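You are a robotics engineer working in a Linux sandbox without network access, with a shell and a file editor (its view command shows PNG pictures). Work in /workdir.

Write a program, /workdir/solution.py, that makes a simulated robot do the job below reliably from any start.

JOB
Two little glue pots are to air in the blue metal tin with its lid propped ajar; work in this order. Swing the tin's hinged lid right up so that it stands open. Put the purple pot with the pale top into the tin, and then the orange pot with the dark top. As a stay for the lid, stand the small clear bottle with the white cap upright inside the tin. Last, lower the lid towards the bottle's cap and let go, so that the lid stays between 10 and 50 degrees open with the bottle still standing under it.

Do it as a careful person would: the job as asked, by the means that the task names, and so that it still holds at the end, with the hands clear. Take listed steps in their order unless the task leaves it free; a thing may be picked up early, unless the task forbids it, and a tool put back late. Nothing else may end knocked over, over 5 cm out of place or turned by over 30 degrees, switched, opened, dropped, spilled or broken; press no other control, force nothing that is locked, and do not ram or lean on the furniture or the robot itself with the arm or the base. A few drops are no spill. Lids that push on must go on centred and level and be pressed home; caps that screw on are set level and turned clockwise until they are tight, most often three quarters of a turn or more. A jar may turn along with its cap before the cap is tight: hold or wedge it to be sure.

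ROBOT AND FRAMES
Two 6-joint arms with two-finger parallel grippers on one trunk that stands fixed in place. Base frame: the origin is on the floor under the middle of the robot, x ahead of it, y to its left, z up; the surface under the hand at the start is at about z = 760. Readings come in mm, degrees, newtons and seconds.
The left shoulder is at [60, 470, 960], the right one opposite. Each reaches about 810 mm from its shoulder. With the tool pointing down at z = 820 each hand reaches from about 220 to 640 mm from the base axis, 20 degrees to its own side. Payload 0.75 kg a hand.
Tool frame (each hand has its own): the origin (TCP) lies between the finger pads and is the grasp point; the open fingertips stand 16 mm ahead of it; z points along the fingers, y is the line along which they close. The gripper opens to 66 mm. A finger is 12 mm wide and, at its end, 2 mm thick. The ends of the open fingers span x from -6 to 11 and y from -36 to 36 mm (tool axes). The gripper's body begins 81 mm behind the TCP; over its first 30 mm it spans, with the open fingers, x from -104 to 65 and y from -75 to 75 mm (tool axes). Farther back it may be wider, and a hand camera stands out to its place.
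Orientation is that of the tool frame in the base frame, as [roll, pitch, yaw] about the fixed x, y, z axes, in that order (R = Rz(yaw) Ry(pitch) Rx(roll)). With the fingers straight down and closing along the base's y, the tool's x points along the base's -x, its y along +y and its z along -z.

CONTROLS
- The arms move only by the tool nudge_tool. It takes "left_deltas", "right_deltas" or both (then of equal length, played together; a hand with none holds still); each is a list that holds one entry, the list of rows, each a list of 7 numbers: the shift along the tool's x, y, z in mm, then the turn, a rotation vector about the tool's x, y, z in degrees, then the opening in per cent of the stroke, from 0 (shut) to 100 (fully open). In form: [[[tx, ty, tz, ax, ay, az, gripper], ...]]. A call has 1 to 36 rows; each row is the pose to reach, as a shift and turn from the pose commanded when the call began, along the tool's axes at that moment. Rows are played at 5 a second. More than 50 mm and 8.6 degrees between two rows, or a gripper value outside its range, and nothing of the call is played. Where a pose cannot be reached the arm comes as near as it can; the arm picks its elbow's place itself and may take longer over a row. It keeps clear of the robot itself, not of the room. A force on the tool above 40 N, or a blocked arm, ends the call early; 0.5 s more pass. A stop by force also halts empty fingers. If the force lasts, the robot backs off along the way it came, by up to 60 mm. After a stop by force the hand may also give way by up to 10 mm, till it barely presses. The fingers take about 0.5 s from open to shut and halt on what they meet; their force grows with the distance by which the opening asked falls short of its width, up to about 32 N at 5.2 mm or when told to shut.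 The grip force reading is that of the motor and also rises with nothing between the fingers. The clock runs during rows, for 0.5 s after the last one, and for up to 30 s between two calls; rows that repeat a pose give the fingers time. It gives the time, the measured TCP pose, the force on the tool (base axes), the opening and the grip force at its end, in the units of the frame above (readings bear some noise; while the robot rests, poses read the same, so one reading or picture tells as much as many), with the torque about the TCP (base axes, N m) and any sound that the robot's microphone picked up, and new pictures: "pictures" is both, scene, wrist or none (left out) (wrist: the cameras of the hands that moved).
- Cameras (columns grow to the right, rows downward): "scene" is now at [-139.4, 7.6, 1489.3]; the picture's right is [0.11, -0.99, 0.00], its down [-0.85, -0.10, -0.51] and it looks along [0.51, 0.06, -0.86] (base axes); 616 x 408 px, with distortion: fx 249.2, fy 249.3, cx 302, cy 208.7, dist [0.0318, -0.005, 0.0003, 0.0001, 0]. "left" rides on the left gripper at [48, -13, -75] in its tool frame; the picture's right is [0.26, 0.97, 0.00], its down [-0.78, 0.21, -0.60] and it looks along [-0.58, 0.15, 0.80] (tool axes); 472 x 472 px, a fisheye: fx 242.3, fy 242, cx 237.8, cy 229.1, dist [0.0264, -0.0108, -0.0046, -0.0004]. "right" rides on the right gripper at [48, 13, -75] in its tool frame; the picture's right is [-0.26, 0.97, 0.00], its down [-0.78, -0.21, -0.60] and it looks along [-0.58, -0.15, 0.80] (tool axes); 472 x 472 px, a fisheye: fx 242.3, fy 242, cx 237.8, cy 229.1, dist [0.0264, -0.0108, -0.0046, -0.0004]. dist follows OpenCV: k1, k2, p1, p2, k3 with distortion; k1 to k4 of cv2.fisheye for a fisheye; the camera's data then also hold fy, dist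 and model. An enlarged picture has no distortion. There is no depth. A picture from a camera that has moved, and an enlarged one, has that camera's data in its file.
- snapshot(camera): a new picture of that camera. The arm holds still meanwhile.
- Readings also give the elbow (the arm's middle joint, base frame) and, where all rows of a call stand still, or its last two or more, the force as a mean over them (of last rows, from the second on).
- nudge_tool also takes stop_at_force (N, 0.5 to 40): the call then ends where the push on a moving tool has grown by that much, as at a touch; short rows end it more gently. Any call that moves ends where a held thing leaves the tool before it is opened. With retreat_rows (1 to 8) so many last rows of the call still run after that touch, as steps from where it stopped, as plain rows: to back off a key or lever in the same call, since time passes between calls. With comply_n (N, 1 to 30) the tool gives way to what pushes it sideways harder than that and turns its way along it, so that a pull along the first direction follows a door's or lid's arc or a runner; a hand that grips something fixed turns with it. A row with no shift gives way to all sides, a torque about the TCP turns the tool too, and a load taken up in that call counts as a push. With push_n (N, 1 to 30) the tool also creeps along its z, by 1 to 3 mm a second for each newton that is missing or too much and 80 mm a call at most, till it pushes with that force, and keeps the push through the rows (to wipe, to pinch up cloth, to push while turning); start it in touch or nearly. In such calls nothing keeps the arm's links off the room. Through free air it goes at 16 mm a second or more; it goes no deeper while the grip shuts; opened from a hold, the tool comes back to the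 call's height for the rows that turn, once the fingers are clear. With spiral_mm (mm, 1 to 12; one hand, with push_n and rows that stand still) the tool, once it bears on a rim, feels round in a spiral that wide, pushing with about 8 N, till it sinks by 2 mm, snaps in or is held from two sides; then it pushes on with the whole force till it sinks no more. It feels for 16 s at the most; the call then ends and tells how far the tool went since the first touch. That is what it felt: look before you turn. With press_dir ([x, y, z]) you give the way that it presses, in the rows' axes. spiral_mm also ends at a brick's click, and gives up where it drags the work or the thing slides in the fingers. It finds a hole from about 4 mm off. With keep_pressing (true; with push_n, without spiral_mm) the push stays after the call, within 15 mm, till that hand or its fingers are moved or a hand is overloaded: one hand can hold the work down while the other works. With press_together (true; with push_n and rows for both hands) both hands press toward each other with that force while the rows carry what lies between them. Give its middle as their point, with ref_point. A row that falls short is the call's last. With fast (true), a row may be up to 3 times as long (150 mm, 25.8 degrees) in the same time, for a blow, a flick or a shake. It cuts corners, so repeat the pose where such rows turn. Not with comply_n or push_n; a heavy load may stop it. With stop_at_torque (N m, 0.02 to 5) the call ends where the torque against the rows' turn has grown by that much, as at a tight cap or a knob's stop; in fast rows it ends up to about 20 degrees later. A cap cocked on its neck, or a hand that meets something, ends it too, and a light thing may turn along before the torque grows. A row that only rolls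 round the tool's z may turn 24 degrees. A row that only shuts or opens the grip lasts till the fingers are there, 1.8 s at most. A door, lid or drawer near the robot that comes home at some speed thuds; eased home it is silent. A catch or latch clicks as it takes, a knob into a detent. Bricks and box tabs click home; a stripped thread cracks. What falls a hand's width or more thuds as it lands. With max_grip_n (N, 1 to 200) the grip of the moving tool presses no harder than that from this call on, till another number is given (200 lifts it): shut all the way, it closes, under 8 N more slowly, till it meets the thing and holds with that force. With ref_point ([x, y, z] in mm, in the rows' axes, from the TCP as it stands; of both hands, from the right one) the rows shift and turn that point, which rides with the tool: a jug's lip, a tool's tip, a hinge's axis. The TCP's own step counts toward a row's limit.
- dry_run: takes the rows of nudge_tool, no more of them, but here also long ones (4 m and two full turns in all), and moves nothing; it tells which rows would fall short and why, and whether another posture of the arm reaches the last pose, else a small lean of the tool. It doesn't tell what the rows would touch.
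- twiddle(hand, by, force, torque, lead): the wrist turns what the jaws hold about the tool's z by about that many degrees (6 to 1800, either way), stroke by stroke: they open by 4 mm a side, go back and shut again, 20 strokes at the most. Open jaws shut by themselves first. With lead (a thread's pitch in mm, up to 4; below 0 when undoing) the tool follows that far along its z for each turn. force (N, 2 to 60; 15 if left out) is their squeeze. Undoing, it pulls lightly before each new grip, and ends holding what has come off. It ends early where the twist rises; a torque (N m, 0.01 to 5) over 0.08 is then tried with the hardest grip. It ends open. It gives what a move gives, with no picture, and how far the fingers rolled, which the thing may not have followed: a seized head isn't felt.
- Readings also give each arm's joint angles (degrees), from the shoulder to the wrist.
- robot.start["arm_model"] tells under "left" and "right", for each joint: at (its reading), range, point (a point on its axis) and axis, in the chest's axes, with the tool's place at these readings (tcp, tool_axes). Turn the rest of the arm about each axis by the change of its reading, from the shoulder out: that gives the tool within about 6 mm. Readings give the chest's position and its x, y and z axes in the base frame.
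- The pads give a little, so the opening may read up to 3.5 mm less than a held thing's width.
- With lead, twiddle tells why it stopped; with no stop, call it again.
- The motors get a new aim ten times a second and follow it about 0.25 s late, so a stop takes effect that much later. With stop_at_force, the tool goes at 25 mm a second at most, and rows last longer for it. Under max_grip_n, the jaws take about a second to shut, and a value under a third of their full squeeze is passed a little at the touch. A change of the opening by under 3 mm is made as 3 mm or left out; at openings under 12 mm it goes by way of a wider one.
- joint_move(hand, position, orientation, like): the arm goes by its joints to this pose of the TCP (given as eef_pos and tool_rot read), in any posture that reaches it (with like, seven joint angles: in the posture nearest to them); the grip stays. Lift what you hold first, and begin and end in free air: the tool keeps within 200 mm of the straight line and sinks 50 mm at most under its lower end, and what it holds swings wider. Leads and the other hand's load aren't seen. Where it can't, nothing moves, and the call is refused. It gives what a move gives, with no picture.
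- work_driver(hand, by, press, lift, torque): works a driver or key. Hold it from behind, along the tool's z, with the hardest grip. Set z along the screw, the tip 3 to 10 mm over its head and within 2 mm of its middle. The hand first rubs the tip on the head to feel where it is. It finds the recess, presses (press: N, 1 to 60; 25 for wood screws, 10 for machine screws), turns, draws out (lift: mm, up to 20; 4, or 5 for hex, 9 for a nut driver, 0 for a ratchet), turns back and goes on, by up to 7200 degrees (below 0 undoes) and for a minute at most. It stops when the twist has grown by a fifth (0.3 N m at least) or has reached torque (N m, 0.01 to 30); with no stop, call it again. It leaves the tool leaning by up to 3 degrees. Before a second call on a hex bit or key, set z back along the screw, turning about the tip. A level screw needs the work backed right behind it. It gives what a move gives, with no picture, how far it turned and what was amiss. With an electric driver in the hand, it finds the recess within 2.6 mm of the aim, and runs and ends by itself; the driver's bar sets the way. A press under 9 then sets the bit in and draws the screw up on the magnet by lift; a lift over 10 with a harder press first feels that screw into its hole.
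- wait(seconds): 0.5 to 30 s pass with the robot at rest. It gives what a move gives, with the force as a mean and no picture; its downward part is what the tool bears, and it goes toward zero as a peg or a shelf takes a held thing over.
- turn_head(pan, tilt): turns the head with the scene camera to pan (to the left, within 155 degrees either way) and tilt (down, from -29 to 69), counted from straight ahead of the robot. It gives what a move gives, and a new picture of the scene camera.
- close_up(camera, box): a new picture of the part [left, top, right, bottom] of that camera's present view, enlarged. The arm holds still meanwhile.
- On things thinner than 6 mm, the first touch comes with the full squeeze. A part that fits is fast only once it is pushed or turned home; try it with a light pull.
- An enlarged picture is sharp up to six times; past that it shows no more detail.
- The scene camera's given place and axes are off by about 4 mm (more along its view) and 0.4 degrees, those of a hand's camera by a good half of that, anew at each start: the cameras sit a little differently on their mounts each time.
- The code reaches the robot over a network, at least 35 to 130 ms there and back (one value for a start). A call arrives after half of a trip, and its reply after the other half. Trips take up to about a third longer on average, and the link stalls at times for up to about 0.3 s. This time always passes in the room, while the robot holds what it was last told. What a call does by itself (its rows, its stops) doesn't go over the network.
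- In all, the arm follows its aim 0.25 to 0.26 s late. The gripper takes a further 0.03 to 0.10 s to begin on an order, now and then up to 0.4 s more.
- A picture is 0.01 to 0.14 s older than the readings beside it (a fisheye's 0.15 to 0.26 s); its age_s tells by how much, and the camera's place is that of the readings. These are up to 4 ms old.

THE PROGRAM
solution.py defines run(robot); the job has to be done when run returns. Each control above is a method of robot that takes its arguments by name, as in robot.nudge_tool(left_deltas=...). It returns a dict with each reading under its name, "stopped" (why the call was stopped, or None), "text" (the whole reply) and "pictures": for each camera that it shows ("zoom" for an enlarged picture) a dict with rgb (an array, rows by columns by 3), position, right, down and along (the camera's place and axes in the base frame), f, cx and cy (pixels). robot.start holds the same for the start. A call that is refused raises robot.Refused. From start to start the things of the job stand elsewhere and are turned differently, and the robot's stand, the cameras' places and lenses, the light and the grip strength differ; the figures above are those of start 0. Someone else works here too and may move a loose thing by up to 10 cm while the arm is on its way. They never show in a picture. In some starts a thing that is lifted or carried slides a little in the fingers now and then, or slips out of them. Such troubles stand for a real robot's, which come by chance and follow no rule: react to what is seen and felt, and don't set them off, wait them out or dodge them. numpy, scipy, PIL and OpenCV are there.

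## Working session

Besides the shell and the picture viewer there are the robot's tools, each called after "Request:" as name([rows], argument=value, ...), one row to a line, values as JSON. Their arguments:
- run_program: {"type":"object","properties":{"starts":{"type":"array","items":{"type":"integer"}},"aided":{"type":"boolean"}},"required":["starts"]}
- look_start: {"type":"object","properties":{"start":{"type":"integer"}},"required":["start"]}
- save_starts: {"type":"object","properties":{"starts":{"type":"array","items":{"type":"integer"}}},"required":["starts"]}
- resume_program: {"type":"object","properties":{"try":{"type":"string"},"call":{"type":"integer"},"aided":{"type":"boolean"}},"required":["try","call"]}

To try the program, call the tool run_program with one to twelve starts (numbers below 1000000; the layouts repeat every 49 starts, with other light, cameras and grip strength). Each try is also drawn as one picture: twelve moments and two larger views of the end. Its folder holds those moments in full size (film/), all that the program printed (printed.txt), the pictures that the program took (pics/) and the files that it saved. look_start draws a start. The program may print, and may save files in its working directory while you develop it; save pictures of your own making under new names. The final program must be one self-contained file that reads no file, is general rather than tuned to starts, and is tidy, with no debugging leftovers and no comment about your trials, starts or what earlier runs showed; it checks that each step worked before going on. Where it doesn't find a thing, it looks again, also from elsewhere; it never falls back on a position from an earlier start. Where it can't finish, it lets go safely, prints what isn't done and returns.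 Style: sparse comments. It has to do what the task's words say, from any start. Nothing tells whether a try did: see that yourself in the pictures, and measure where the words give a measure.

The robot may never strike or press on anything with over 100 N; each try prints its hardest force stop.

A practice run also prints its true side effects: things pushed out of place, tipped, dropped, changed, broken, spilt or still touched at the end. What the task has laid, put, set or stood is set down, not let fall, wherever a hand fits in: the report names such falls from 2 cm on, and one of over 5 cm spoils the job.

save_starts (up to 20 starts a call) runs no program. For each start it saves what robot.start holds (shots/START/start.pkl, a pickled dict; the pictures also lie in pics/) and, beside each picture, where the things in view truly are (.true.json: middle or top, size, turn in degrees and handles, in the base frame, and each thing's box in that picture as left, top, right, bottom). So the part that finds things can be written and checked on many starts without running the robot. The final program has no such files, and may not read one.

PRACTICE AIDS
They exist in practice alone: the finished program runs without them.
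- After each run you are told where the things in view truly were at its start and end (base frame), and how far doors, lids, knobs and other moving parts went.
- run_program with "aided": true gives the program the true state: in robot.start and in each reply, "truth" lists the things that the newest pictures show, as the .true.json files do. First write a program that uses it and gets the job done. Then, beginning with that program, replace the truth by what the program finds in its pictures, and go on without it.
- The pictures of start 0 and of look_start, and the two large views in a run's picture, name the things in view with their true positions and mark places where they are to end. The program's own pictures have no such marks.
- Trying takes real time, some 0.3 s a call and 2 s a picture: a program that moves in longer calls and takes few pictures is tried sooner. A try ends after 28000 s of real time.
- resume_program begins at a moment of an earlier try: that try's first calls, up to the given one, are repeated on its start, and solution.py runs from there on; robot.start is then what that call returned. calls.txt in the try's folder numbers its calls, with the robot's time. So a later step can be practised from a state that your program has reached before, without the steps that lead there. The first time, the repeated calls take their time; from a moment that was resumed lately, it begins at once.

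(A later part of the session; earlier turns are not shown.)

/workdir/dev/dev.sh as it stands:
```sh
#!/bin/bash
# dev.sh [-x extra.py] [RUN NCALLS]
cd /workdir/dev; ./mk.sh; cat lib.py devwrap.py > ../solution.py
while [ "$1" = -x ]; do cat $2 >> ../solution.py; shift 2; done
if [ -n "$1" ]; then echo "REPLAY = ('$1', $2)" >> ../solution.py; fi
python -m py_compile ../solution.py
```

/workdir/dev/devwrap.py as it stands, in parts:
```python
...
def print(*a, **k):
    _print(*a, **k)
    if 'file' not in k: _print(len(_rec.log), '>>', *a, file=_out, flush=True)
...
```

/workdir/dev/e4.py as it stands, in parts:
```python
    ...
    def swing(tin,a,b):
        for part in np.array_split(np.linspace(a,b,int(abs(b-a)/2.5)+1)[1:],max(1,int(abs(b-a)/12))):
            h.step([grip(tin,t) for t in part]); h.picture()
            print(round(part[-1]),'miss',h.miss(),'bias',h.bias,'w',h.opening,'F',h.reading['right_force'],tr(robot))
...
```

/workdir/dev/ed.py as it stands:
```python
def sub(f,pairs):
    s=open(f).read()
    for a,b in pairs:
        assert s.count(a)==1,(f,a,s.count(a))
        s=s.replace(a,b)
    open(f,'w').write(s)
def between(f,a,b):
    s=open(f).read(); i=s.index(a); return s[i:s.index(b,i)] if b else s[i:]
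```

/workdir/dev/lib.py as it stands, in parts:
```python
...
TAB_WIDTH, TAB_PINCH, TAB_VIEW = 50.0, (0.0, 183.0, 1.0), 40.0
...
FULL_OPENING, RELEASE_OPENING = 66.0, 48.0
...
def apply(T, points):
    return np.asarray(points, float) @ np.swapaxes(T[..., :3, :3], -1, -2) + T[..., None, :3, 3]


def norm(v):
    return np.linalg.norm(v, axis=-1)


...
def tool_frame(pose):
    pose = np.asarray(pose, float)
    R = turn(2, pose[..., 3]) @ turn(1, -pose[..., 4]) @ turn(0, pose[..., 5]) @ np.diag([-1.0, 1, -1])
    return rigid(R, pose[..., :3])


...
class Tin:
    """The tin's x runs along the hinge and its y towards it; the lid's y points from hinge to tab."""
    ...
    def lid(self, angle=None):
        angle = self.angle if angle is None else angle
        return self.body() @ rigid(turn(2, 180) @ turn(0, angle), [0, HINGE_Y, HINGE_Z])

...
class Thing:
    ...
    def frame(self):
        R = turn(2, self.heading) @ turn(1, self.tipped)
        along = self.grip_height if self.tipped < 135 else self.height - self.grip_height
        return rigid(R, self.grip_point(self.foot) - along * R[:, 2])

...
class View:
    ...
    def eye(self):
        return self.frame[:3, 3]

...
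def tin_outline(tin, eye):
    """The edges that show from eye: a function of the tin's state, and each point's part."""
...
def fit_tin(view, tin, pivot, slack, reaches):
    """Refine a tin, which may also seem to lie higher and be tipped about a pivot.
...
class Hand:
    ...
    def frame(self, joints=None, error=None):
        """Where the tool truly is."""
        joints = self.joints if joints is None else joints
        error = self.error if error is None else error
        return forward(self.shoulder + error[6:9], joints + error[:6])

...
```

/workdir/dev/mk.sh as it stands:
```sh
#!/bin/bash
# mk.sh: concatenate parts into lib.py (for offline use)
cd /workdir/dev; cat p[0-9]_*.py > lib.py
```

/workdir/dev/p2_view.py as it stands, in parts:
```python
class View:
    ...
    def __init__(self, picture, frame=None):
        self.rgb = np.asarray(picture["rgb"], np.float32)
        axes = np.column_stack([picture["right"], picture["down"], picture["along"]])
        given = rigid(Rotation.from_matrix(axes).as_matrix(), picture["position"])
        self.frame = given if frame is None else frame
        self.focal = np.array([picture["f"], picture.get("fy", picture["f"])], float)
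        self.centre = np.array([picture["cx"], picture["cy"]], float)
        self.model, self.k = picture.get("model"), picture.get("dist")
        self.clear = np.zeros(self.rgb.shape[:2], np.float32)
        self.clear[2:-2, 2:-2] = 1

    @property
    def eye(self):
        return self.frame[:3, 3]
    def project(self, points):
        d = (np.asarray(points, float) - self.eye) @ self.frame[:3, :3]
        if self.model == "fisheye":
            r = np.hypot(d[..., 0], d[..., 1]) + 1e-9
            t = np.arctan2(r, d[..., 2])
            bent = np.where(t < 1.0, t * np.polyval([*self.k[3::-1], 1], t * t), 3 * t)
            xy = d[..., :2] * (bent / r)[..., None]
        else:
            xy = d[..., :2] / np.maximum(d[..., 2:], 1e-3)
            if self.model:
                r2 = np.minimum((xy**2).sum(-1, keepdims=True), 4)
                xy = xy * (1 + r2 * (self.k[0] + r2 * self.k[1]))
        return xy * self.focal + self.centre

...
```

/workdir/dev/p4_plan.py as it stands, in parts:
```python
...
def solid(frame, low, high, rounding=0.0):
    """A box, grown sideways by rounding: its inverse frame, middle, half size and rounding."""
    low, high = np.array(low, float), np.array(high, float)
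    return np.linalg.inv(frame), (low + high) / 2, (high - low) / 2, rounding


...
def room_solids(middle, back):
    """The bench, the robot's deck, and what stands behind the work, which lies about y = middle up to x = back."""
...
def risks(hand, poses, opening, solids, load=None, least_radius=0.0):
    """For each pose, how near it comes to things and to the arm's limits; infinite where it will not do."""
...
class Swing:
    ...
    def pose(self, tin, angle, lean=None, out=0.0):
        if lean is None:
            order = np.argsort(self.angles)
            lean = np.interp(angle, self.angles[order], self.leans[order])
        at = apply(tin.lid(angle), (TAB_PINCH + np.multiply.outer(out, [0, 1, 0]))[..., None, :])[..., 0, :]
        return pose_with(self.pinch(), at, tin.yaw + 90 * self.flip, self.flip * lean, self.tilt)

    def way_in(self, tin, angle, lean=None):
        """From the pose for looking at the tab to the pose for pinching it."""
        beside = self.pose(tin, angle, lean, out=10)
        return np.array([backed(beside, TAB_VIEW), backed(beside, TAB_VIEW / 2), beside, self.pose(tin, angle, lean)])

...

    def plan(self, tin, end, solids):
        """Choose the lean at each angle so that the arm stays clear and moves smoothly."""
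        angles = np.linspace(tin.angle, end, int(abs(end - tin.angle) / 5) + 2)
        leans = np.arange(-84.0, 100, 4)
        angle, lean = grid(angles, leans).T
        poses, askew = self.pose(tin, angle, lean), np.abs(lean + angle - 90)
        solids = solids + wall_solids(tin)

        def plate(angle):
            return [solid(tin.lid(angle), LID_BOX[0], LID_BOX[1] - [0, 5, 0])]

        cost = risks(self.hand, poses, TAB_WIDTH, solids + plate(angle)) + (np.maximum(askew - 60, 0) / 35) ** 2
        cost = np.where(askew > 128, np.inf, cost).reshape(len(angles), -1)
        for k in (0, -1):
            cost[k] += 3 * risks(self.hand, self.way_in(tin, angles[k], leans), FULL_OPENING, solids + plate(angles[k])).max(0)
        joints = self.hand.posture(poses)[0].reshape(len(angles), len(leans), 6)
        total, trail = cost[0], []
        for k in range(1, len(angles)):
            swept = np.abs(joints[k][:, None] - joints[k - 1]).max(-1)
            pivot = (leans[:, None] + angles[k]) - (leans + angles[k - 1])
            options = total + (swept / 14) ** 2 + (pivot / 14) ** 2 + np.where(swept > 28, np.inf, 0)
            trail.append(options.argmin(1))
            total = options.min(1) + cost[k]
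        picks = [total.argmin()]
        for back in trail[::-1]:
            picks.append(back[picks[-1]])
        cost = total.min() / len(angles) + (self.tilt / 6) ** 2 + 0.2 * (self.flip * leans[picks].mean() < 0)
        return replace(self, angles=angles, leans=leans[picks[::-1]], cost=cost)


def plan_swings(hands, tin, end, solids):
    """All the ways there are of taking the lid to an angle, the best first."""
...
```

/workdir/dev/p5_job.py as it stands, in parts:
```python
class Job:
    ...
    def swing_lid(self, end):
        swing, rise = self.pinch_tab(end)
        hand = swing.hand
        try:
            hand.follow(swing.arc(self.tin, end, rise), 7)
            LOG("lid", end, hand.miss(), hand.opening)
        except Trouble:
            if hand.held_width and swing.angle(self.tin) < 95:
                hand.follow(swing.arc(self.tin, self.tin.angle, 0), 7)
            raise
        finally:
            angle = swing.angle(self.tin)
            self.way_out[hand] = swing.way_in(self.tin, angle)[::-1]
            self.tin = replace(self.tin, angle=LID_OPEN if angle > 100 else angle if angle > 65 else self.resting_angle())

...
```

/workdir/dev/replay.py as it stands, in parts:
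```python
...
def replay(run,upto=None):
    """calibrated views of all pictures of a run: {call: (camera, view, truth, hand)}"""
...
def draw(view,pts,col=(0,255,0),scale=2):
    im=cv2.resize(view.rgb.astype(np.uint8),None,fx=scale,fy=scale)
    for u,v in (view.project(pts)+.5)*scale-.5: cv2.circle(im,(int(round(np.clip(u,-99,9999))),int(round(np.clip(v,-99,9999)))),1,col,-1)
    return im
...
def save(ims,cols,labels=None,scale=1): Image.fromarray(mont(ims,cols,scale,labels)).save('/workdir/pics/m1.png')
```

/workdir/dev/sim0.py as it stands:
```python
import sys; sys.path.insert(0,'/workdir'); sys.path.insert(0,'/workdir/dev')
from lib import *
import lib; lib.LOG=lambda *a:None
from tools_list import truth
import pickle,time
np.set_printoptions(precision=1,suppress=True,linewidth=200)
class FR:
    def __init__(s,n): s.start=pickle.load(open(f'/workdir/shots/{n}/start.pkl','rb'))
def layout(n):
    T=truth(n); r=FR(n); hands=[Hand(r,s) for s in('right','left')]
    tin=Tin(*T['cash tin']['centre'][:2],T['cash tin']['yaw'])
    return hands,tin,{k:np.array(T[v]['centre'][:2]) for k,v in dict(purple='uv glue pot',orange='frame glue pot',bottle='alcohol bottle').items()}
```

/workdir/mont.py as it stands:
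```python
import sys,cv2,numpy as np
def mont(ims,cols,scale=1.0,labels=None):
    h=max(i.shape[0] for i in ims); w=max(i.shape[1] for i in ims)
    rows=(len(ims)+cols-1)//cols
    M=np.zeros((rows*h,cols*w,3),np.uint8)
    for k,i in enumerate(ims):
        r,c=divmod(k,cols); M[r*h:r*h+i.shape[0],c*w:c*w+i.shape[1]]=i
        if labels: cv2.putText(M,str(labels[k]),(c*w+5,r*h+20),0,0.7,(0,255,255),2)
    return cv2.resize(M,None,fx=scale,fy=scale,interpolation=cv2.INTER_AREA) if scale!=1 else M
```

```bash
cd /workdir; grep -v "spot " runs/020_start219/log.txt | head -90 | cut -c1-220; echo; grep -v "spot " runs/020_start213/log.txt | head -50 | cut -c1-220
```

```text
1   T cash tin lid -0.00
1   T uv glue pot [344.0, -313.0, 769.0]  0
1   T cash tin [423.0, -24.0, 795.0] -10.00 0
1   T frame glue pot [481.0, -301.0, 769.0]  0
1   T alcohol bottle [384.0, 130.0, 808.0]  0
41 scene tin Tin(427.0,-19.3,-9.2,0.0) 1.00
45 carry bottle left 5.23 [386.5 131.1 821.  -75.    0.    0. ] [397.3 278.4 821.  -45.    0.    0. ] 2 898.75
47 fit bottle 0.88 [385.9 133.8 760. ] 0.00 0.27
49 fit bottle 0.97 [385.6 133.8 760. ] 0.00 2.79
50 at thing [ 0.1 -0.2 -0.7]
51   T alcohol bottle [385.0, 130.0, 808.0]  0
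52 width 32.80
53   T alcohol bottle [383.0, 130.0, 886.0]  0
54   T alcohol bottle [396.0, 277.0, 886.0]  0
55   T alcohol bottle [397.0, 277.0, 816.0]  0
56   T alcohol bottle [396.0, 276.0, 808.0]  0
56 at floor [-0.7  0.3 -0.5] 32.80
60 fit bottle 0.85 [396.1 280.2 760. ] 0.00 -54.70
63 scene tin Tin(427.1,-19.1,-9.2,0.0) 1.05
66 swing right 1 -0.00 [60. 60. 60. 60. 60. 60. 60. 60.] 0.75
68 wrist tin Tin(425.3,-25.5,-9.5,0.0) 0.90 all=0.65
69   T cash tin [365.0, 54.0, 795.0] -10.00 0
70 wrist tin Tin(425.2,-24.7,-9.6,0.0) 4.06 all=0.59
71 at tab [-0.8  0.4 -0.9]
79 scene tin Tin(410.0,-25.2,-10.0,7.0) 0.24
80 scene tin Tin(368.6,58.6,-9.6,0.0) 0.97
83 swing right 1 -0.00 [60. 64. 68. 72. 72. 72. 72. 72.] 0.96
85 wrist tin Tin(366.3,54.4,-9.7,0.0) 0.75 all=0.76
87 wrist tin Tin(363.3,55.4,-10.0,-0.0) 0.33 all=0.93
88 at tab [1.  0.4 0.6]
89   T cash tin [364.0, 54.0, 795.0] -11.00 0
90   # nudge_tool ['heard: thud', 'stopped in row 10 (right hand): the held thing left the tool; the commanded pose is now the measured one']
90   T cash tin [363.0, 55.0, 795.0] -11.00 0
97 scene tin Tin(366.2,59.4,-10.4,0.0) 1.04
100 swing right 1 -0.00 [56. 64. 68. 72. 72. 72. 72. 72.] 0.98
102 wrist tin Tin(364.3,55.6,-10.6,0.0) 0.99 all=0.81
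104 wrist tin Tin(358.7,56.5,-10.9,0.0) 0.87 all=0.97
105 at tab [0.2 0.5 0.9]
106   T cash tin [360.0, 55.0, 795.0] -12.00 0
107   # nudge_tool ['heard: thud', 'stopped in row 8 (right hand): the held thing left the tool; the commanded pose is now the measured one']
107   T cash tin [360.0, 56.0, 795.0] -12.00 0
114 scene tin Tin(362.8,60.2,-11.5,0.0) 1.05
117 swing right 1 -0.00 [56. 60. 68. 72. 72. 72. 72. 72.] 1.02
119 wrist tin Tin(360.3,57.0,-11.6,0.0) 1.21 all=0.80
121 wrist tin Tin(354.7,57.9,-12.1,0.0) 0.74 all=0.94
122 at tab [0.7 0.9 0.6]
123   T cash tin [357.0, 57.0, 795.0] -13.00 0
124   # nudge_tool ['stopped in row 3 (right hand): the held thing left the tool; the commanded pose is now the measured one']
124   T cash tin [356.0, 56.0, 795.0] -13.00 0
131 scene tin Tin(359.4,60.5,-12.7,0.0) 1.04
134 carry purple pot right 4.35 [ 351.1 -308.   780.9   30.    10.     0. ] [378.6  39.2 784.9  45.   10.    0. ] 4 909.69
139 at thing [-0.3 -0.6 -0. ]
140 width 32.20
141   T uv glue pot [344.0, -314.0, 826.0]  0
142   T uv glue pot [372.0, 19.0, 871.0]  0
143   T uv glue pot [374.0, 33.0, 864.0]  0
144   T uv glue pot [384.0, 42.0, 885.0]  60
144 DROP purple pot 24 25 60
145   T uv glue pot [400.0, 59.0, 842.0]  0
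149 carry orange pot right 7.90 [ 486.1 -294.8  781.1   30.    20.     0. ] [381.4  55.5 785.1  30.   20.    0. ] 4 901.15
154 at thing [-1.3  0.7 -0.9]
155   T frame glue pot [481.0, -302.0, 769.0]  0
155 width 32.30
156   T frame glue pot [479.0, -302.0, 824.0]  0
157   T frame glue pot [384.0, 24.0, 868.0]  2
158   T frame glue pot [379.0, 51.0, 861.0]  2
159   T frame glue pot [391.0, 57.0, 880.0]  44
159 DROP orange pot 25 26 45
160   T uv glue pot [397.0, 57.0, 842.0]  0
160   T frame glue pot [411.0, 109.0, 842.0]  180
164 carry bottle left 1.44 [399.6 282.7 820.   30.  -15.    0. ] [315.8  52.9 824.   -0.  -15.    0. ] 3 945.95
166 fit bottle 1.00 [395.7 280.4 760. ] 0.00 -57.70
168 fit bottle 0.94 [395.4 280.2 760. ] 0.00 -59.50
169 at thing [0.3 1.2 1.1]
170   T alcohol bottle [396.0, 275.0, 808.0]  1
170 width 32.10
171   T alcohol bottle [414.0, 285.0, 883.0]  1
172   T alcohol bottle [314.0, 50.0, 906.0]  0
173   T alcohol bottle [325.0, 48.0, 928.0]  75
173 DROP bottle 18 19 75
174   T alcohol bottle [319.0, 7.0, 850.0]  90
178 scene tin Tin(359.3,60.6,-12.7,0.0) 1.04
178 VIEWS
253 >> Not done: open the lid; put the purple pot into the tin; put the orange pot into the tin; put the bottle into the tin; lower the lid onto the bottle.

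1   T cash tin lid -0.00
1   T uv glue pot [436.0, -333.0, 769.0]  0
1   T cash tin [427.0, -60.0, 795.0] 56.00 0
1   T frame glue pot [303.0, -276.0, 769.0]  0
1   T alcohol bottle [404.0, 141.0, 808.0]  0
41 scene tin Tin(427.0,-62.2,55.6,0.0) 0.99
44 swing right -1 4.00 [0.] 9.19
47 wrist tin Tin(426.8,-62.1,55.5,-0.0) -0.08 all=0.37
51 scene tin Tin(427.1,-62.1,55.6,0.0) 1.05
54 swing right -1 4.00 [0.] 9.20
57 wrist tin Tin(426.8,-62.1,55.5,-0.0) -0.06 all=0.50
61 scene tin Tin(427.1,-62.1,55.6,0.0) 1.05
64 swing right -1 4.00 [0.] 9.20
67 wrist tin Tin(424.3,-62.8,55.8,-0.0) -1.12 all=1.00
69 wrist tin Tin(423.9,-63.1,55.8,-0.0) -1.34 all=0.98
70 at tab [ 0.2 -0.6 -0.3]
71   T cash tin lid 0.50
72   T cash tin lid -0.00
72   T cash tin [412.0, -76.0, 795.0] 54.00 0
77 scene tin Tin(412.3,-78.6,54.1,0.0) 1.05
80 swing right 1 -4.00 [20. 16.  4.  4.  4. 16. 32. 44.] 1.73
82 wrist tin Tin(409.3,-78.2,54.0,-0.0) -1.29 all=0.97
84 wrist tin Tin(408.5,-78.3,54.0,-0.0) -0.82 all=0.96
85 at tab [-1.   0.1 -1. ]
86   T cash tin [413.0, -76.0, 795.0] 54.00 0
87   T cash tin lid 52.30
87   T cash tin [411.0, -76.0, 795.0] 53.00 0
88   T cash tin lid 103.10
88   T cash tin [408.0, -76.0, 795.0] 54.00 0
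88 lid 104.00 [-0.8  1.3 -2.3] 50.20
89   T cash tin lid 105.00
94 scene tin Tin(405.7,-77.9,53.6,105.0) 0.86
97 carry purple pot right 3.18 [ 437.1 -333.   780.5   30.     0.     0. ] [409.  -77.9 784.5   0.    0.    0. ] 4 886.49
102 at thing [ 0.2 -0.2  0.7]
103 width 32.70
104   T uv glue pot [435.0, -334.0, 827.0]  0
105   T uv glue pot [477.0, -196.0, 867.0]  0
106   T uv glue pot [491.0, -199.0, 887.0]  75
106 DROP purple pot 9 20 75
107   # nudge_tool ['heard: thud']
107   T uv glue pot [511.0, -235.0, 769.0]  0
110 carry orange pot right 2.90 [ 304.7 -277.4  780.5    0.     0.     0. ] [423.  -90.2 784.5 -30.    0.    0. ] 3 882.11
115 at thing [ 0.7 -0.1  0.7]
116   T frame glue pot [302.0, -276.0, 769.0]  0
116 width 32.70
117   T frame glue pot [303.0, -277.0, 827.0]  0
118   T frame glue pot [349.0, -180.0, 869.0]  0
119   T frame glue pot [343.0, -175.0, 896.0]  75
119 DROP orange pot 7 16 -75
120   T frame glue pot [500.0, -52.0, 781.0]  90
```

```bash
cd /workdir/dev; cat > h1.py <<'E'
from replay import *
V=replay('020_start213',70)
ims=[]
for c in (47,57,67):
    cam,view,T,h=V[c]
    g=Tin(427.1,-62.1,55.6,0)
    for reaches in (5, 3, 1.5, 1.5), (3, 1.5), (9, 5, 3, 1.5), (7, 4, 2, 1.5):
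        print(c,fit_tin(view,g,h.frame()[:3,3],[2, 2, 0.5, 0.01, 0.8, 0.2, 0.2],reaches))
    print(len(h.sightings),h.error)
    ims.append(draw(view,tin_outline(g,view.eye)[0](g)[0],scale=1))
save(ims,3)
E
python h1.py
```

```text
47 (Tin(x=426.86890165858927, y=-62.02028145636234, yaw=55.50811334611297, angle=-0.006262844263261499), np.float64(-0.060988611080694304), {'tab': 0.26666666666666666, 'lid': 0.35135135135135137, 'all': 0.32857142857142857})
47 (Tin(x=426.8660037945489, y=-62.01205222056162, yaw=55.495651752646026, angle=-0.0013057973285302438), np.float64(-0.06616772212926769), {'tab': 0.3, 'lid': 0.35135135135135137, 'all': 0.34285714285714286})
47 (Tin(x=426.8624304078267, y=-62.025710914176855, yaw=55.523976672800494, angle=-0.00841098141142549), np.float64(-0.06202313959044887), {'tab': 0.3, 'lid': 0.35135135135135137, 'all': 0.35714285714285715})
47 (Tin(x=426.86556576668465, y=-62.022310674337305, yaw=55.51666891304756, angle=-0.008367344468800214), np.float64(-0.0621640757626926), {'tab': 0.3, 'lid': 0.35135135135135137, 'all': 0.35714285714285715})
6 [ 0.7  0.6 -0.3 -3.   1.  -2.6 -0.1  0.5  1.   0.   0.1 -0. ]
57 (Tin(x=426.80492364931894, y=-62.020044601888415, yaw=55.4749790849858, angle=-0.0055495795740483555), np.float64(-0.058312307105750354), {'tab': 0.4, 'lid': 0.5945945945945946, 'all': 0.5142857142857142})
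57 (Tin(x=426.8011805590365, y=-62.010506329288795, yaw=55.47234706683405, angle=-0.0029797349455979215), np.float64(-0.055687341172456765), {'tab': 0.4, 'lid': 0.5945945945945946, 'all': 0.5142857142857142})
57 (Tin(x=426.79409207753935, y=-62.02824220041875, yaw=55.487753806009636, angle=-0.007193923183446695), np.float64(-0.0642517622820798), {'tab': 0.4, 'lid': 0.5675675675675675, 'all': 0.5})
57 (Tin(x=426.798376871601, y=-62.02372421088603, yaw=55.48188846114841, angle=-0.006374051148672853), np.float64(-0.06347753901034438), {'tab': 0.4, 'lid': 0.5945945945945946, 'all': 0.5142857142857142})
6 [ 0.7  0.6 -0.3 -3.   1.  -2.6 -0.1  0.5  1.   0.   0.1 -0. ]
67 (Tin(x=424.2666035216892, y=-62.78117128979253, yaw=55.76453600537017, angle=-0.00041996000513749545), np.float64(-1.1245068681863555), {'tab': 1.0, 'lid': 1.0, 'all': 1.0})
67 (Tin(x=424.2659477488191, y=-62.789699415875624, yaw=55.76562814754128, angle=-0.0004205025522895595), np.float64(-1.1238313057604257), {'tab': 1.0, 'lid': 1.0, 'all': 1.0})
67 (Tin(x=424.26967550527195, y=-62.78102766957219, yaw=55.7642179545624, angle=-0.00042198836347245253), np.float64(-1.1275866078843486), {'tab': 1.0, 'lid': 1.0, 'all': 1.0})
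67 (Tin(x=424.2668774955328, y=-62.786096721322096, yaw=55.76633973068955, angle=-0.00042567325012305747), np.float64(-1.128738285610609), {'tab': 1.0, 'lid': 1.0, 'all': 1.0})
6 [ 0.7  0.6 -0.3 -3.   1.  -2.6 -0.1  0.5  1.   0.   0.1 -0. ]
```

View /workdir/pics/m1.png

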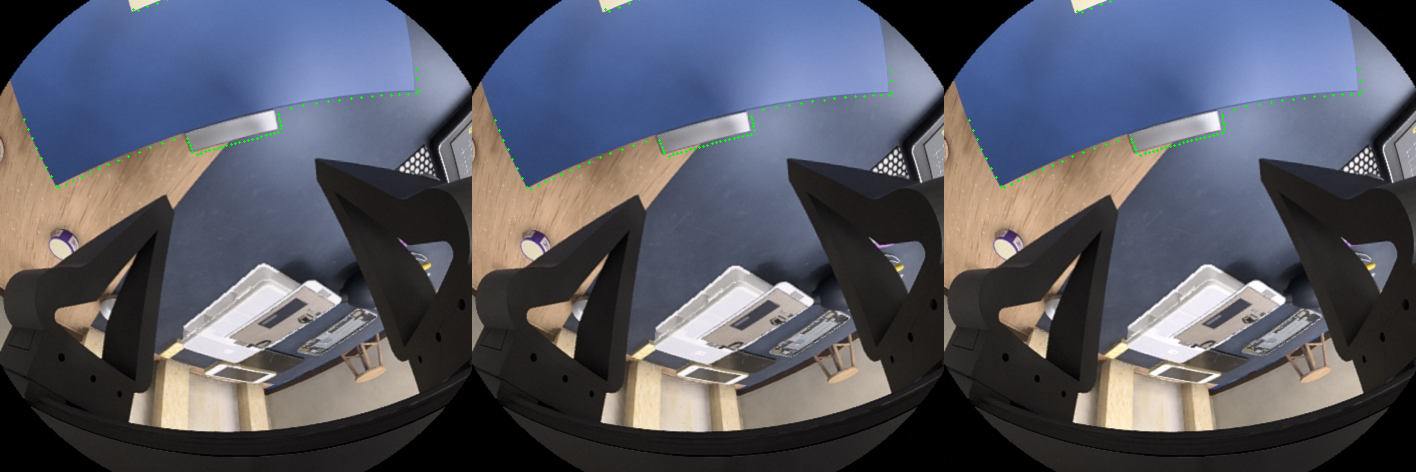

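```bash
cd /workdir/dev; python - <<'E'
from ed import *
sub('p2_view.py',[("""            bent = np.where(t < 1.0, t * np.polyval([*self.k[3::-1], 1], t * t), 3 * t)
""","""            bent = t * np.polyval([*self.k[3::-1], 1], np.minimum(t * t, 1))
"""),("""        self.clear[2:-2, 2:-2] = 1
""","""        self.clear[2:-2, 2:-2] = 1
        if self.model == "fisheye":
            self.clear[norm(np.indices(self.clear.shape[::-1]).T - self.centre) > self.focal[0]] = 0
""")])
E
./mk.sh; sed -i 's/ims.append(draw.*/im=draw(view,tin_outline(g,view.eye)[0](g)[0],scale=1); im[...,0]=np.where(view.clear<.5,im[...,0]\/\/2+100,im[...,0]); ims.append(im)/' h1.py; python h1.py | cut -c1-230; grep -h "wrist tin" ../runs/01[4-9]*/log.txt ../runs/020*/log.txt | sed 's/.*all=//' | sort | uniq -c | tr '\n' ' '
```

```text
47 (Tin(x=425.1953581364142, y=-62.84309112607286, yaw=55.67670776177186, angle=-0.00031796854244436624), np.float64(-0.7830532943603478), {'lid': 1.0, 'tab': 0.9666666666666667, 'all': 0.9848484848484849})
47 (Tin(x=425.19673707278224, y=-62.848632535205304, yaw=55.67880291370142, angle=-0.0003172911797968697), np.float64(-0.7828665673816925), {'lid': 1.0, 'tab': 0.9666666666666667, 'all': 0.9848484848484849})
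47 (Tin(x=425.19947665932625, y=-62.840981350377874, yaw=55.67747574101126, angle=-0.00031526357525359295), np.float64(-0.7766445408024091), {'lid': 1.0, 'tab': 0.9666666666666667, 'all': 0.9848484848484849})
47 (Tin(x=425.1978221517715, y=-62.841807284008496, yaw=55.677438982905386, angle=-0.00031459210263785073), np.float64(-0.7774669511714887), {'lid': 1.0, 'tab': 0.9666666666666667, 'all': 0.9848484848484849})
9 [ 0.6  0.3  0.  -3.   0.9 -2.6  0.2  1.1  0.9  0.1  0.2 -0. ]
57 (Tin(x=425.3351113168688, y=-63.07616091653518, yaw=55.64963936406598, angle=-4.191775559767326e-05), np.float64(-0.17741830600185607), {'lid': 1.0, 'tab': 1.0, 'all': 1.0})
57 (Tin(x=425.3626477835916, y=-63.048536406058915, yaw=55.648522600652946, angle=-5.694702165727207e-05), np.float64(-0.19655907457838748), {'lid': 1.0, 'tab': 0.9666666666666667, 'all': 0.9848484848484849})
57 (Tin(x=425.33602516011774, y=-63.071268849391075, yaw=55.64930449460242, angle=-3.9727337737622883e-05), np.float64(-0.17214347730810642), {'lid': 1.0, 'tab': 1.0, 'all': 1.0})
57 (Tin(x=425.33505431823727, y=-63.07358722083068, yaw=55.65101935220726, angle=-3.8920343946363164e-05), np.float64(-0.16970556181447818), {'lid': 1.0, 'tab': 1.0, 'all': 1.0})
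9 [ 0.6  0.2  0.1 -3.   0.9 -2.6  0.3  1.3  0.9  0.1  0.2 -0. ]
67 (Tin(x=425.2976355224243, y=-62.92212319200077, yaw=55.692983262725214, angle=2.9095883774983197e-05), np.float64(-0.020965602820685898), {'lid': 1.0, 'tab': 1.0, 'all': 1.0})
67 (Tin(x=425.2992399842598, y=-62.92285595154095, yaw=55.69389398563278, angle=3.342822792336916e-05), np.float64(-0.016518153903491373), {'lid': 1.0, 'tab': 1.0, 'all': 1.0})
67 (Tin(x=425.30072834084297, y=-62.92105899347477, yaw=55.69279145303368, angle=3.251031288672782e-05), np.float64(-0.017401852231326405), {'lid': 1.0, 'tab': 1.0, 'all': 1.0})
67 (Tin(x=425.29930179422627, y=-62.915871221705544, yaw=55.691922513329715, angle=2.9739289669528714e-05), np.float64(-0.02027216079043313), {'lid': 1.0, 'tab': 1.0, 'all': 1.0})
9 [ 0.6  0.2  0.1 -3.   0.9 -2.6  0.4  1.5  0.9  0.1  0.2 -0. ]
      1 0.00       1 0.17       1 0.18       1 0.37       1 0.47 lid=0.65 tab=0.23       1 0.47 lid=0.71 tab=0.27       1 0.48 body=1.00 label=0.00 lid=0.84 tab=0.27       1 0.49 body=0.59 lid=0.38       1 0.49 body=1.00 label=0.22 lid=0.21 tab=0.83       1 0.50       1 0.54 body=1.00 label=0.25 lid=0.26 tab=0.97       1 0.54 label=0.38 lid=0.35 tab=0.80       1 0.56 body=0.53 lid=0.67       1 0.56 body=1.00 label=0.28 lid=0.26 tab=1.00       1 0.56 body=1.00 label=0.31 lid=0.26 tab=0.93       1 0.57 body=0.55 label=0.62 lid=0.47 tab=0.63       1 0.57 body=1.00 label=0.25 lid=0.36 tab=0.97       1 0.58 body=0.70 lid=0.53 tab=0.33       1 0.59       1 0.61 lid=0.94 tab=0.33       1 0.62 body=0.49 lid=1.00       1 0.62 body=0.63 lid=0.61       1 0.63 body=0.57 lid=0.76 tab=0.30       1 0.64 body=0.64       1 0.64 body=1.00 label=0.44 lid=0.41 tab=0.93       1 0.65       1 0.65 body=0.75 lid=0.38 tab=1.00       1 0.68       1 0.69 lid=0.88 tab=0.47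       1 0.70 lid=0.81 tab=0.53       1 0.71 body=0.80 lid=0.45 tab=0.87       1 0.73       1 0.73 body=0.67 lid=0.88       1 0.74 body=0.77 lid=0.68       1 0.75       1 0.75 body=0.27 lid=0.99 tab=0.97       1 0.75 body=0.75       1 0.75 body=0.77 lid=0.71       1 0.75 lid=1.00 tab=0.53       1 0.76       1 0.76 body=1.00 lid=0.52 tab=1.00       2 0.77       1 0.77 body=0.72 lid=1.00       1 0.77 body=0.79 lid=0.42 tab=1.00       1 0.78 body=0.67 lid=1.00       1 0.78 body=0.69 lid=0.96       1 0.78 body=0.69 lid=1.00       1 0.78 body=0.78       1 0.78 body=0.81 lid=0.70       1 0.79 body=0.79 lid=0.79       1 0.80       2 0.81       1 0.81 body=0.80 lid=0.82       1 0.81 body=1.00 lid=0.70 tab=0.87       1 0.82 body=0.52 label=1.00 lid=0.79 tab=1.00       1 0.82 body=0.71 lid=0.95 tab=0.80       1 0.83 body=0.71 lid=0.94       1 0.83 body=0.80 lid=0.86       1 0.83 body=0.81 lid=0.89       2 0.85       1 0.85 body=0.62 label=0.91 lid=0.88 tab=0.83       1 0.86       1 0.86 body=0.62 label=0.88 lid=0.76 tab=1.00       1 0.86 body=0.62 label=0.88 lid=0.77 tab=1.00       1 0.86 body=0.62 label=0.97 lid=0.85 tab=0.80       1 0.86 body=0.65 lid=1.00 tab=0.97       1 0.86 body=0.85 lid=0.76 tab=1.00       1 0.86 body=0.87 lid=0.85       1 0.86 body=1.00 lid=0.93 tab=0.70       1 0.86 lid=0.89 tab=0.83       1 0.87 body=0.19 label=1.00 lid=0.91 tab=0.97       2 0.87 body=0.62 label=0.88 lid=0.80 tab=1.00       1 0.87 body=0.62 label=0.88 lid=0.82 tab=1.00       1 0.87 body=0.92 lid=0.67       1 0.87 lid=0.90 tab=0.83       1 0.87 lid=1.00 tab=0.70       1 0.88       2 0.88 body=0.62 label=0.88 lid=0.83 tab=1.00       1 0.88 body=0.62 label=0.88 lid=0.88 tab=0.97       1 0.88 body=0.75 label=0.88 lid=0.79 tab=1.00       3 0.88 body=0.75 label=0.88 lid=0.80 tab=1.00       1 0.88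 body=0.75 label=0.88 lid=0.82 tab=1.00       1 0.88 body=0.78 label=0.88 lid=0.79 tab=1.00       1 0.88 body=0.81 lid=1.00       1 0.88 body=0.82 lid=1.00       1 0.88 body=0.84 lid=1.00       1 0.88 label=0.88 lid=0.85 tab=1.00       1 0.88 label=1.00 lid=0.67 tab=1.00       1 0.88 lid=0.79 tab=1.00       1 0.88 lid=0.91 tab=0.83       2 0.89       1 0.89 body=0.85 lid=1.00       1 0.89 label=0.88 lid=0.88 tab=1.00       1 0.89 label=0.91 lid=0.76 tab=1.00       1 0.89 label=1.00 lid=0.67 tab=1.00       3 0.90       1 0.90 body=0.78 label=0.88 lid=0.85 tab=1.00       1 0.90 body=0.91 lid=0.90       1 0.90 body=1.00 label=1.00 lid=0.97 tab=0.67       1 0.90 label=0.97 lid=0.81 tab=1.00       6 0.91       1 0.91 body=0.82 label=1.00 lid=0.93 tab=0.93       1 0.91 body=0.98 lid=0.69       1 0.91 body=1.00 label=1.00 lid=0.73 tab=1.00       2 0.91 body=1.00 label=1.00 lid=0.74 tab=1.00       1 0.91 body=1.00 lid=0.94 tab=0.83       1 0.91 body=1.00 lid=0.97 tab=0.80       1 0.91 label=0.88 lid=0.85 tab=1.00       1 0.91 label=1.00 lid=0.73 tab=1.00       1 0.91 lid=0.81 tab=1.00       1 0.91 lid=0.87 tab=0.97       1 0.91 lid=0.96 tab=0.87       5 0.92       1 0.92 body=0.69 label=1.00 lid=0.97 tab=0.97       1 0.92 body=0.94 lid=0.85       1 0.92 body=1.00 lid=0.90 tab=0.90       1 0.92 body=1.00 lid=0.94 tab=0.87       1 0.92 label=1.00 lid=0.76 tab=1.00       1 0.92 lid=0.94 tab=0.90       6 0.93       1 0.93 body=1.00 label=1.00 lid=0.81 tab=0.97       1 0.93 body=1.00 lid=0.76       1 0.93 label=0.97 lid=0.82 tab=1.00       1 0.93 label=1.00 lid=0.82 tab=1.00       1 0.93 label=1.00 lid=1.00 tab=0.80       1 0.93 lid=0.86 tab=1.00       8 0.94       1 0.94 body=0.81 tab=1.00       1 0.94 body=1.00 label=1.00 lid=0.78 tab=1.00       2 0.94 body=1.00 label=1.00 lid=0.80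 tab=1.00       1 0.94 body=1.00 label=1.00 lid=0.81 tab=1.00       1 0.94 body=1.00 lid=0.81       1 0.94 body=1.00 lid=0.85 tab=1.00       1 0.94 label=1.00 lid=0.82 tab=1.00       1 0.94 lid=0.96 tab=0.93       1 0.94 lid=1.00 tab=0.89       3 0.95       1 0.95 body=0.88 label=1.00 lid=0.91 tab=0.97       1 0.95 body=0.98 lid=0.82       9 0.95 label=1.00 lid=0.85 tab=1.00       9 0.96       1 0.96 body=0.88 label=1.00 lid=0.92 tab=1.00       2 0.96 body=1.00 label=1.00 lid=0.86 tab=1.00       1 0.96 body=1.00 lid=0.88 tab=1.00       1 0.96 body=1.00 lid=0.89       2 0.96 lid=0.92 tab=1.00       1 0.96 lid=0.93 tab=1.00      16 0.97       1 0.97 body=0.96 lid=1.00       1 0.97 body=1.00 label=0.97 lid=0.97 tab=0.97       1 0.97 body=1.00 label=1.00 lid=0.92 tab=1.00       1 0.97 body=1.00 label=1.00 lid=0.97 tab=0.93       1 0.97 lid=0.96 tab=1.00       6 0.98       1 0.98 body=0.97 lid=1.00       1 0.98 body=0.98 lid=1.00       1 0.98 body=1.00 label=1.00 lid=0.97 tab=0.97       1 0.98 body=1.00 lid=0.95       3 0.98 lid=1.00 tab=0.97       4 0.99       1 0.99 lid=0.97 tab=1.00       2 0.99 lid=1.00 tab=0.97      42 1.00       1 1.00 body=1.00       3 1.00 body=1.00 lid=1.00      11 1.00 lid=1.00 tab=1.00       1 110 wrist tin Tin(443.1,-33.9,173.7,105.0)  
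```

View /workdir/pics/m1.png

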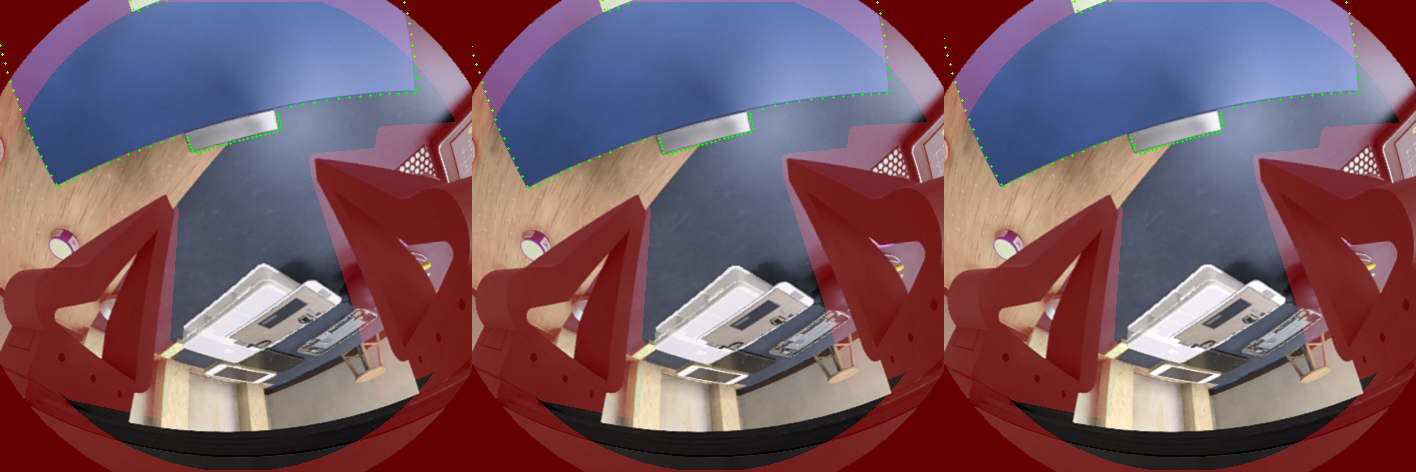

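```bash
cd /workdir/dev; cat sw2.py; cat t12.py; cat t21.py
```

```text
from replay import *
import re,glob
for d in sorted(sum((glob.glob(f'/workdir/runs/{p}*') for p in sys.argv[1:]),[])):
    run=d.split('/')[-1]
    L=open(d+'/log.txt').read().split('\n'); st,log=pickle.load(open(d+'/log.pkl','rb'))
    V=replay(run); T={}; TT={}
    for i,(n,k,r) in enumerate(log,1):
        T=dict(T)
        for t in r.get('truth') or []: T[t['name']]=t
        TT[i]=T
    tr=lambda i: Tin(*TT[i]['cash tin']['centre'][:2],TT[i]['cash tin']['yaw'],TT[i]['cash tin lid']['now'])
    for l in L:
        m=re.match(r'(\d+) wrist tin Tin\((.*?)\) (\S+)',l)
        if m: c=int(m.group(1)); est=Tin(*map(float,m.group(2).split(','))); rise=float(m.group(3))
        if ' swing ' in l: sw=l.split(' swing ')[1]
        if 'at tab' in l:
            n=int(l.split()[0]); h=V[c][3]; t0=tr(c); out=[]
            while n<=len(log) and log[n-1][0]=='nudge_tool':
                h.reading=log[n-1][2]; t=tr(n)
                tin=Tin(est.x+t.x-t0.x,est.y+t.y-t0.y,est.yaw+t.yaw-t0.yaw,t.angle)
                p=apply(np.linalg.inv(h.frame()),apply(tin.lid(),[(-25,183,1),(25,183,1)]))-TIP
                q=apply(np.linalg.inv(tin.lid()),apply(h.frame(),[TIP-[0,0,5]]))[0]
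                out.append(f"{t.angle:.0f}: d={-p[0,2]:.1f},{-p[1,2]:.1f} x={p[:,0].mean():.1f} (y{q[1]:.0f} z{q[2]:.0f})"); 
                if len(out)>1 and (h.opening>52 or h.opening<45): out.pop(); break
                n+=1
            print(run[4:],re.sub(' +',' ',sw)[:14],' | '.join(out[1:]),flush=True)
from sim0 import *
for n in range(49):
    hands,tin,P=layout(n); t0=time.time()
    S=room_solids(tin.y,520)+[solid(np.eye(4),[*P[k],760],[*P[k],h],17) for k,h in(('purple',778),('orange',778),('bottle',859))]
    out=plan_swings(hands,tin,104,S)
    def span(o,tin): return norm(o.hand.posture(np.r_[o.pose(tin,o.angles),o.way_in(tin,tin.angle)])[2]-o.hand.shoulder).max()
    if not out: print(n,'NONE'); continue
    flat=[o for o in out if not o.tilt]
    f=lambda o:f'{o.hand.side[0]}{o.flip:+d}/{o.tilt:.0f} c{o.cost:.1f} s{span(o,tin):.0f} askew {(o.leans+o.angles-90)[::7].round()}'
    if span(out[0],tin)>572 or out[0].tilt: print(n,int(tin.x),int(tin.y),int(tin.yaw),f(out[0]),'|',f(flat[0]) if flat and out[0].tilt else '',flush=True)
from sim0 import *
for n in map(int,sys.argv[1:]):
    hands,tin,P=layout(n)
    S=room_solids(tin.y,520)+[solid(np.eye(4),[*P[k],760],[*P[k],h],17) for k,h in(('purple',778),('orange',778),('bottle',859))]
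    def f(t):
        o=[plan_swings(hands,replace(t,angle=a),b,S) for a,b in((0,104),(105,20))]
        return ' '.join(f'{s[0].hand.side[0]}{abs(s[0].tilt):.0f}/{s[0].cost:.1f}' if s else 'none' for s in o)
    print(n,int(tin.x),int(tin.y),int(tin.yaw),f(tin))
    print('   ',' | '.join(f'{a}: '+f(replace(tin,x=tin.x+25*np.cos(np.radians(a)),y=tin.y+25*np.sin(np.radians(a)))) for a in (90,135,180,225,270)),flush=True)
```

```bash
cd /workdir/dev; python - <<'E'
from ed import *
sub('p4_plan.py',[("""            cost[k] += 3 * risks(self.hand, self.way_in(tin, angles[k], leans), FULL_OPENING, solids + plate(angles[k])).max(0)
""","""            ways = self.way_in(tin, angles[k], leans)
            cost[k] += 0.15 * len(angles) * risks(self.hand, ways, FULL_OPENING, solids + plate(angles[k])).max(0)
        cost[0] += len(angles) * (1.2 if tin.angle < 60 else 0.15) * self.edge_on(tin, leans)
"""),
("""    def plan(self, tin, end, solids):
""","""    def edge_on(self, tin, leans):
        \"\"\"Near 1 where the hand's camera would see the lid only by its edge.\"\"\"
        eyes = (tool_frame(self.way_in(tin, tin.angle, leans)[2]) @ self.hand.mount)[:, :3, 3]
        sight = apply(np.linalg.inv(tin.lid()), eyes) - TAB_PINCH
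        return np.exp(-(5 * sight[:, 2] / norm(sight)) ** 2)

    def plan(self, tin, end, solids):
""")])
sub('p5_job.py',[("""        except Trouble:
            if hand.held_width and swing.angle""","""        except Trouble:
            hand.bad_poses.append(swing.pose(self.tin, self.tin.angle))
            if hand.held_width and swing.angle""")])
E
./mk.sh; cat > h2.py <<'E'
from sim0 import *
rows=[]
for n in list(range(49))+[-1]:
    hands,tin,P=layout(n if n>=0 else 23)
    if n<0: tin=Tin(365,54,-10)
    S=room_solids(tin.y,520)+[solid(np.eye(4),[*P[k],760],[*P[k],h],17) for k,h in(('purple',778),('orange',778))]
    s=''
    for a,b in ((0,104),(105,20)):
        t=replace(tin,angle=a); out=plan_swings(hands,t,b,S)
        if not out: s+=' NONE'; continue
        o=out[0]; s+=f' {o.hand.side[0]}{o.flip:+d}/{abs(o.tilt):.0f} c{o.cost:.1f} L{o.leans[0]:.0f} e{o.edge_on(t,o.leans[:1])[0]:.1f}'
    rows.append(f'{n:2d}{s:56s}')
for i in range(0,50,2): print(rows[i],'|',rows[i+1])
E
python h2.py
```

```text
 0 r+1/0 c0.8 L32 e0.0 r+1/0 c0.5 L44 e0.0                 |  1 r+1/0 c0.8 L36 e0.0 r+1/0 c0.5 L56 e0.0                
 2 r+1/0 c1.5 L36 e0.0 l-1/0 c0.9 L-32 e0.0                |  3 r+1/0 c0.8 L32 e0.0 r+1/0 c0.5 L48 e0.0                
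 4 r+1/0 c1.5 L32 e0.0 l-1/0 c1.5 L-40 e0.0                |  5 r+1/0 c0.8 L20 e0.0 r+1/0 c0.6 L36 e0.0                
 6 r-1/0 c0.8 L0 e0.0 r-1/0 c0.5 L-16 e0.0                 |  7 r+1/0 c0.9 L32 e0.0 r+1/0 c0.6 L60 e0.0                
 8 r-1/0 c1.6 L-24 e0.0 r-1/0 c0.8 L-24 e0.0               |  9 l+1/0 c0.9 L24 e0.0 l+1/0 c0.7 L60 e0.0                
10 r-1/0 c2.5 L-36 e0.0 r-1/0 c1.1 L-32 e0.0               | 11 r-1/0 c1.3 L-4 e0.0 r-1/0 c0.9 L-84 e0.0               
12 l+1/0 c2.0 L32 e0.0 r-1/0 c1.1 L-32 e0.0                | 13 r+1/0 c0.9 L24 e0.0 r+1/0 c0.7 L56 e0.0                
14 r-1/0 c1.5 L-20 e0.0 r-1/0 c0.7 L-24 e0.0               | 15 r+1/0 c0.9 L32 e0.0 r+1/0 c0.7 L64 e0.0                
16 r+1/0 c0.8 L32 e0.0 r+1/0 c0.5 L48 e0.0                 | 17 r+1/8 c3.9 L12 e0.0 l-1/0 c2.1 L-44 e0.0               
18 r-1/4 c3.9 L-32 e0.0 r-1/4 c2.5 L-24 e0.0               | 19 r+1/0 c0.9 L32 e0.0 r+1/0 c0.7 L64 e0.0                
20 l+1/0 c1.1 L32 e0.0 l+1/0 c0.8 L76 e0.0                 | 21 r+1/0 c0.8 L32 e0.0 r+1/0 c0.5 L52 e0.0                
22 r-1/0 c1.2 L-12 e0.0 r-1/0 c0.6 L-16 e0.0               | 23 r+1/0 c0.9 L32 e0.0 r+1/0 c0.6 L60 e0.0                
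24 r+1/0 c0.9 L24 e0.0 r+1/0 c0.7 L56 e0.0                 | 25 r-1/0 c0.9 L0 e0.0 r-1/0 c0.5 L-16 e0.0                
26 l+1/0 c2.0 L24 e0.0 l-1/8 c4.4 L88 e0.0                 | 27 r-1/0 c1.6 L-24 e0.0 r-1/0 c0.8 L-24 e0.0              
28 r-1/0 c1.1 L-12 e0.0 r-1/0 c0.6 L-16 e0.0               | 29 r+1/0 c0.8 L24 e0.0 r+1/0 c0.7 L40 e0.0                
30 r+1/0 c0.8 L32 e0.0 r+1/0 c0.5 L48 e0.0                 | 31 r-1/0 c1.5 L-12 e0.0 r-1/0 c0.9 L-84 e0.0              
32 r-1/0 c0.8 L0 e0.0 r-1/0 c0.5 L-16 e0.0                 | 33 r+1/4 c4.1 L-36 e0.0 r-1/0 c1.5 L-40 e0.0              
34 r+1/0 c0.8 L32 e0.0 r+1/0 c0.5 L56 e0.0                 | 35 r-1/4 c1.7 L8 e0.0 r-1/4 c1.4 L-84 e0.0                
36 r-1/0 c0.9 L-4 e0.0 r-1/0 c0.5 L-16 e0.0                | 37 r+1/0 c0.9 L36 e0.0 r+1/0 c0.9 L64 e0.0                
38 r+1/0 c0.8 L16 e0.0 r+1/0 c0.6 L20 e0.0                 | 39 r-1/0 c1.3 L-16 e0.0 r-1/0 c0.7 L-16 e0.0              
40 r-1/0 c1.4 L-16 e0.0 r-1/0 c0.7 L-20 e0.0               | 41 r-1/0 c1.6 L-24 e0.0 r-1/0 c0.7 L-24 e0.0              
42 r+1/0 c0.8 L4 e0.0 r-1/0 c0.5 L-16 e0.0                 | 43 r+1/0 c0.8 L32 e0.0 r+1/0 c0.5 L48 e0.0                
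44 r+1/4 c3.0 L8 e0.0 l-1/0 c2.2 L-44 e0.0                 | 45 r-1/0 c1.3 L-12 e0.0 r-1/0 c0.7 L-68 e0.0              
46 r-1/0 c2.3 L-32 e0.0 r-1/0 c1.0 L-32 e0.0               | 47 r+1/0 c0.8 L32 e0.0 r+1/0 c0.5 L40 e0.0                
48 l-1/0 c0.9 L-4 e0.0 l-1/0 c0.5 L-16 e0.0                | -1 r+1/0 c1.0 L28 e0.0 l-1/0 c0.6 L-16 e0.0               
```

```bash
cd /workdir/dev; ./dev.sh
```

```text
(no output)
```

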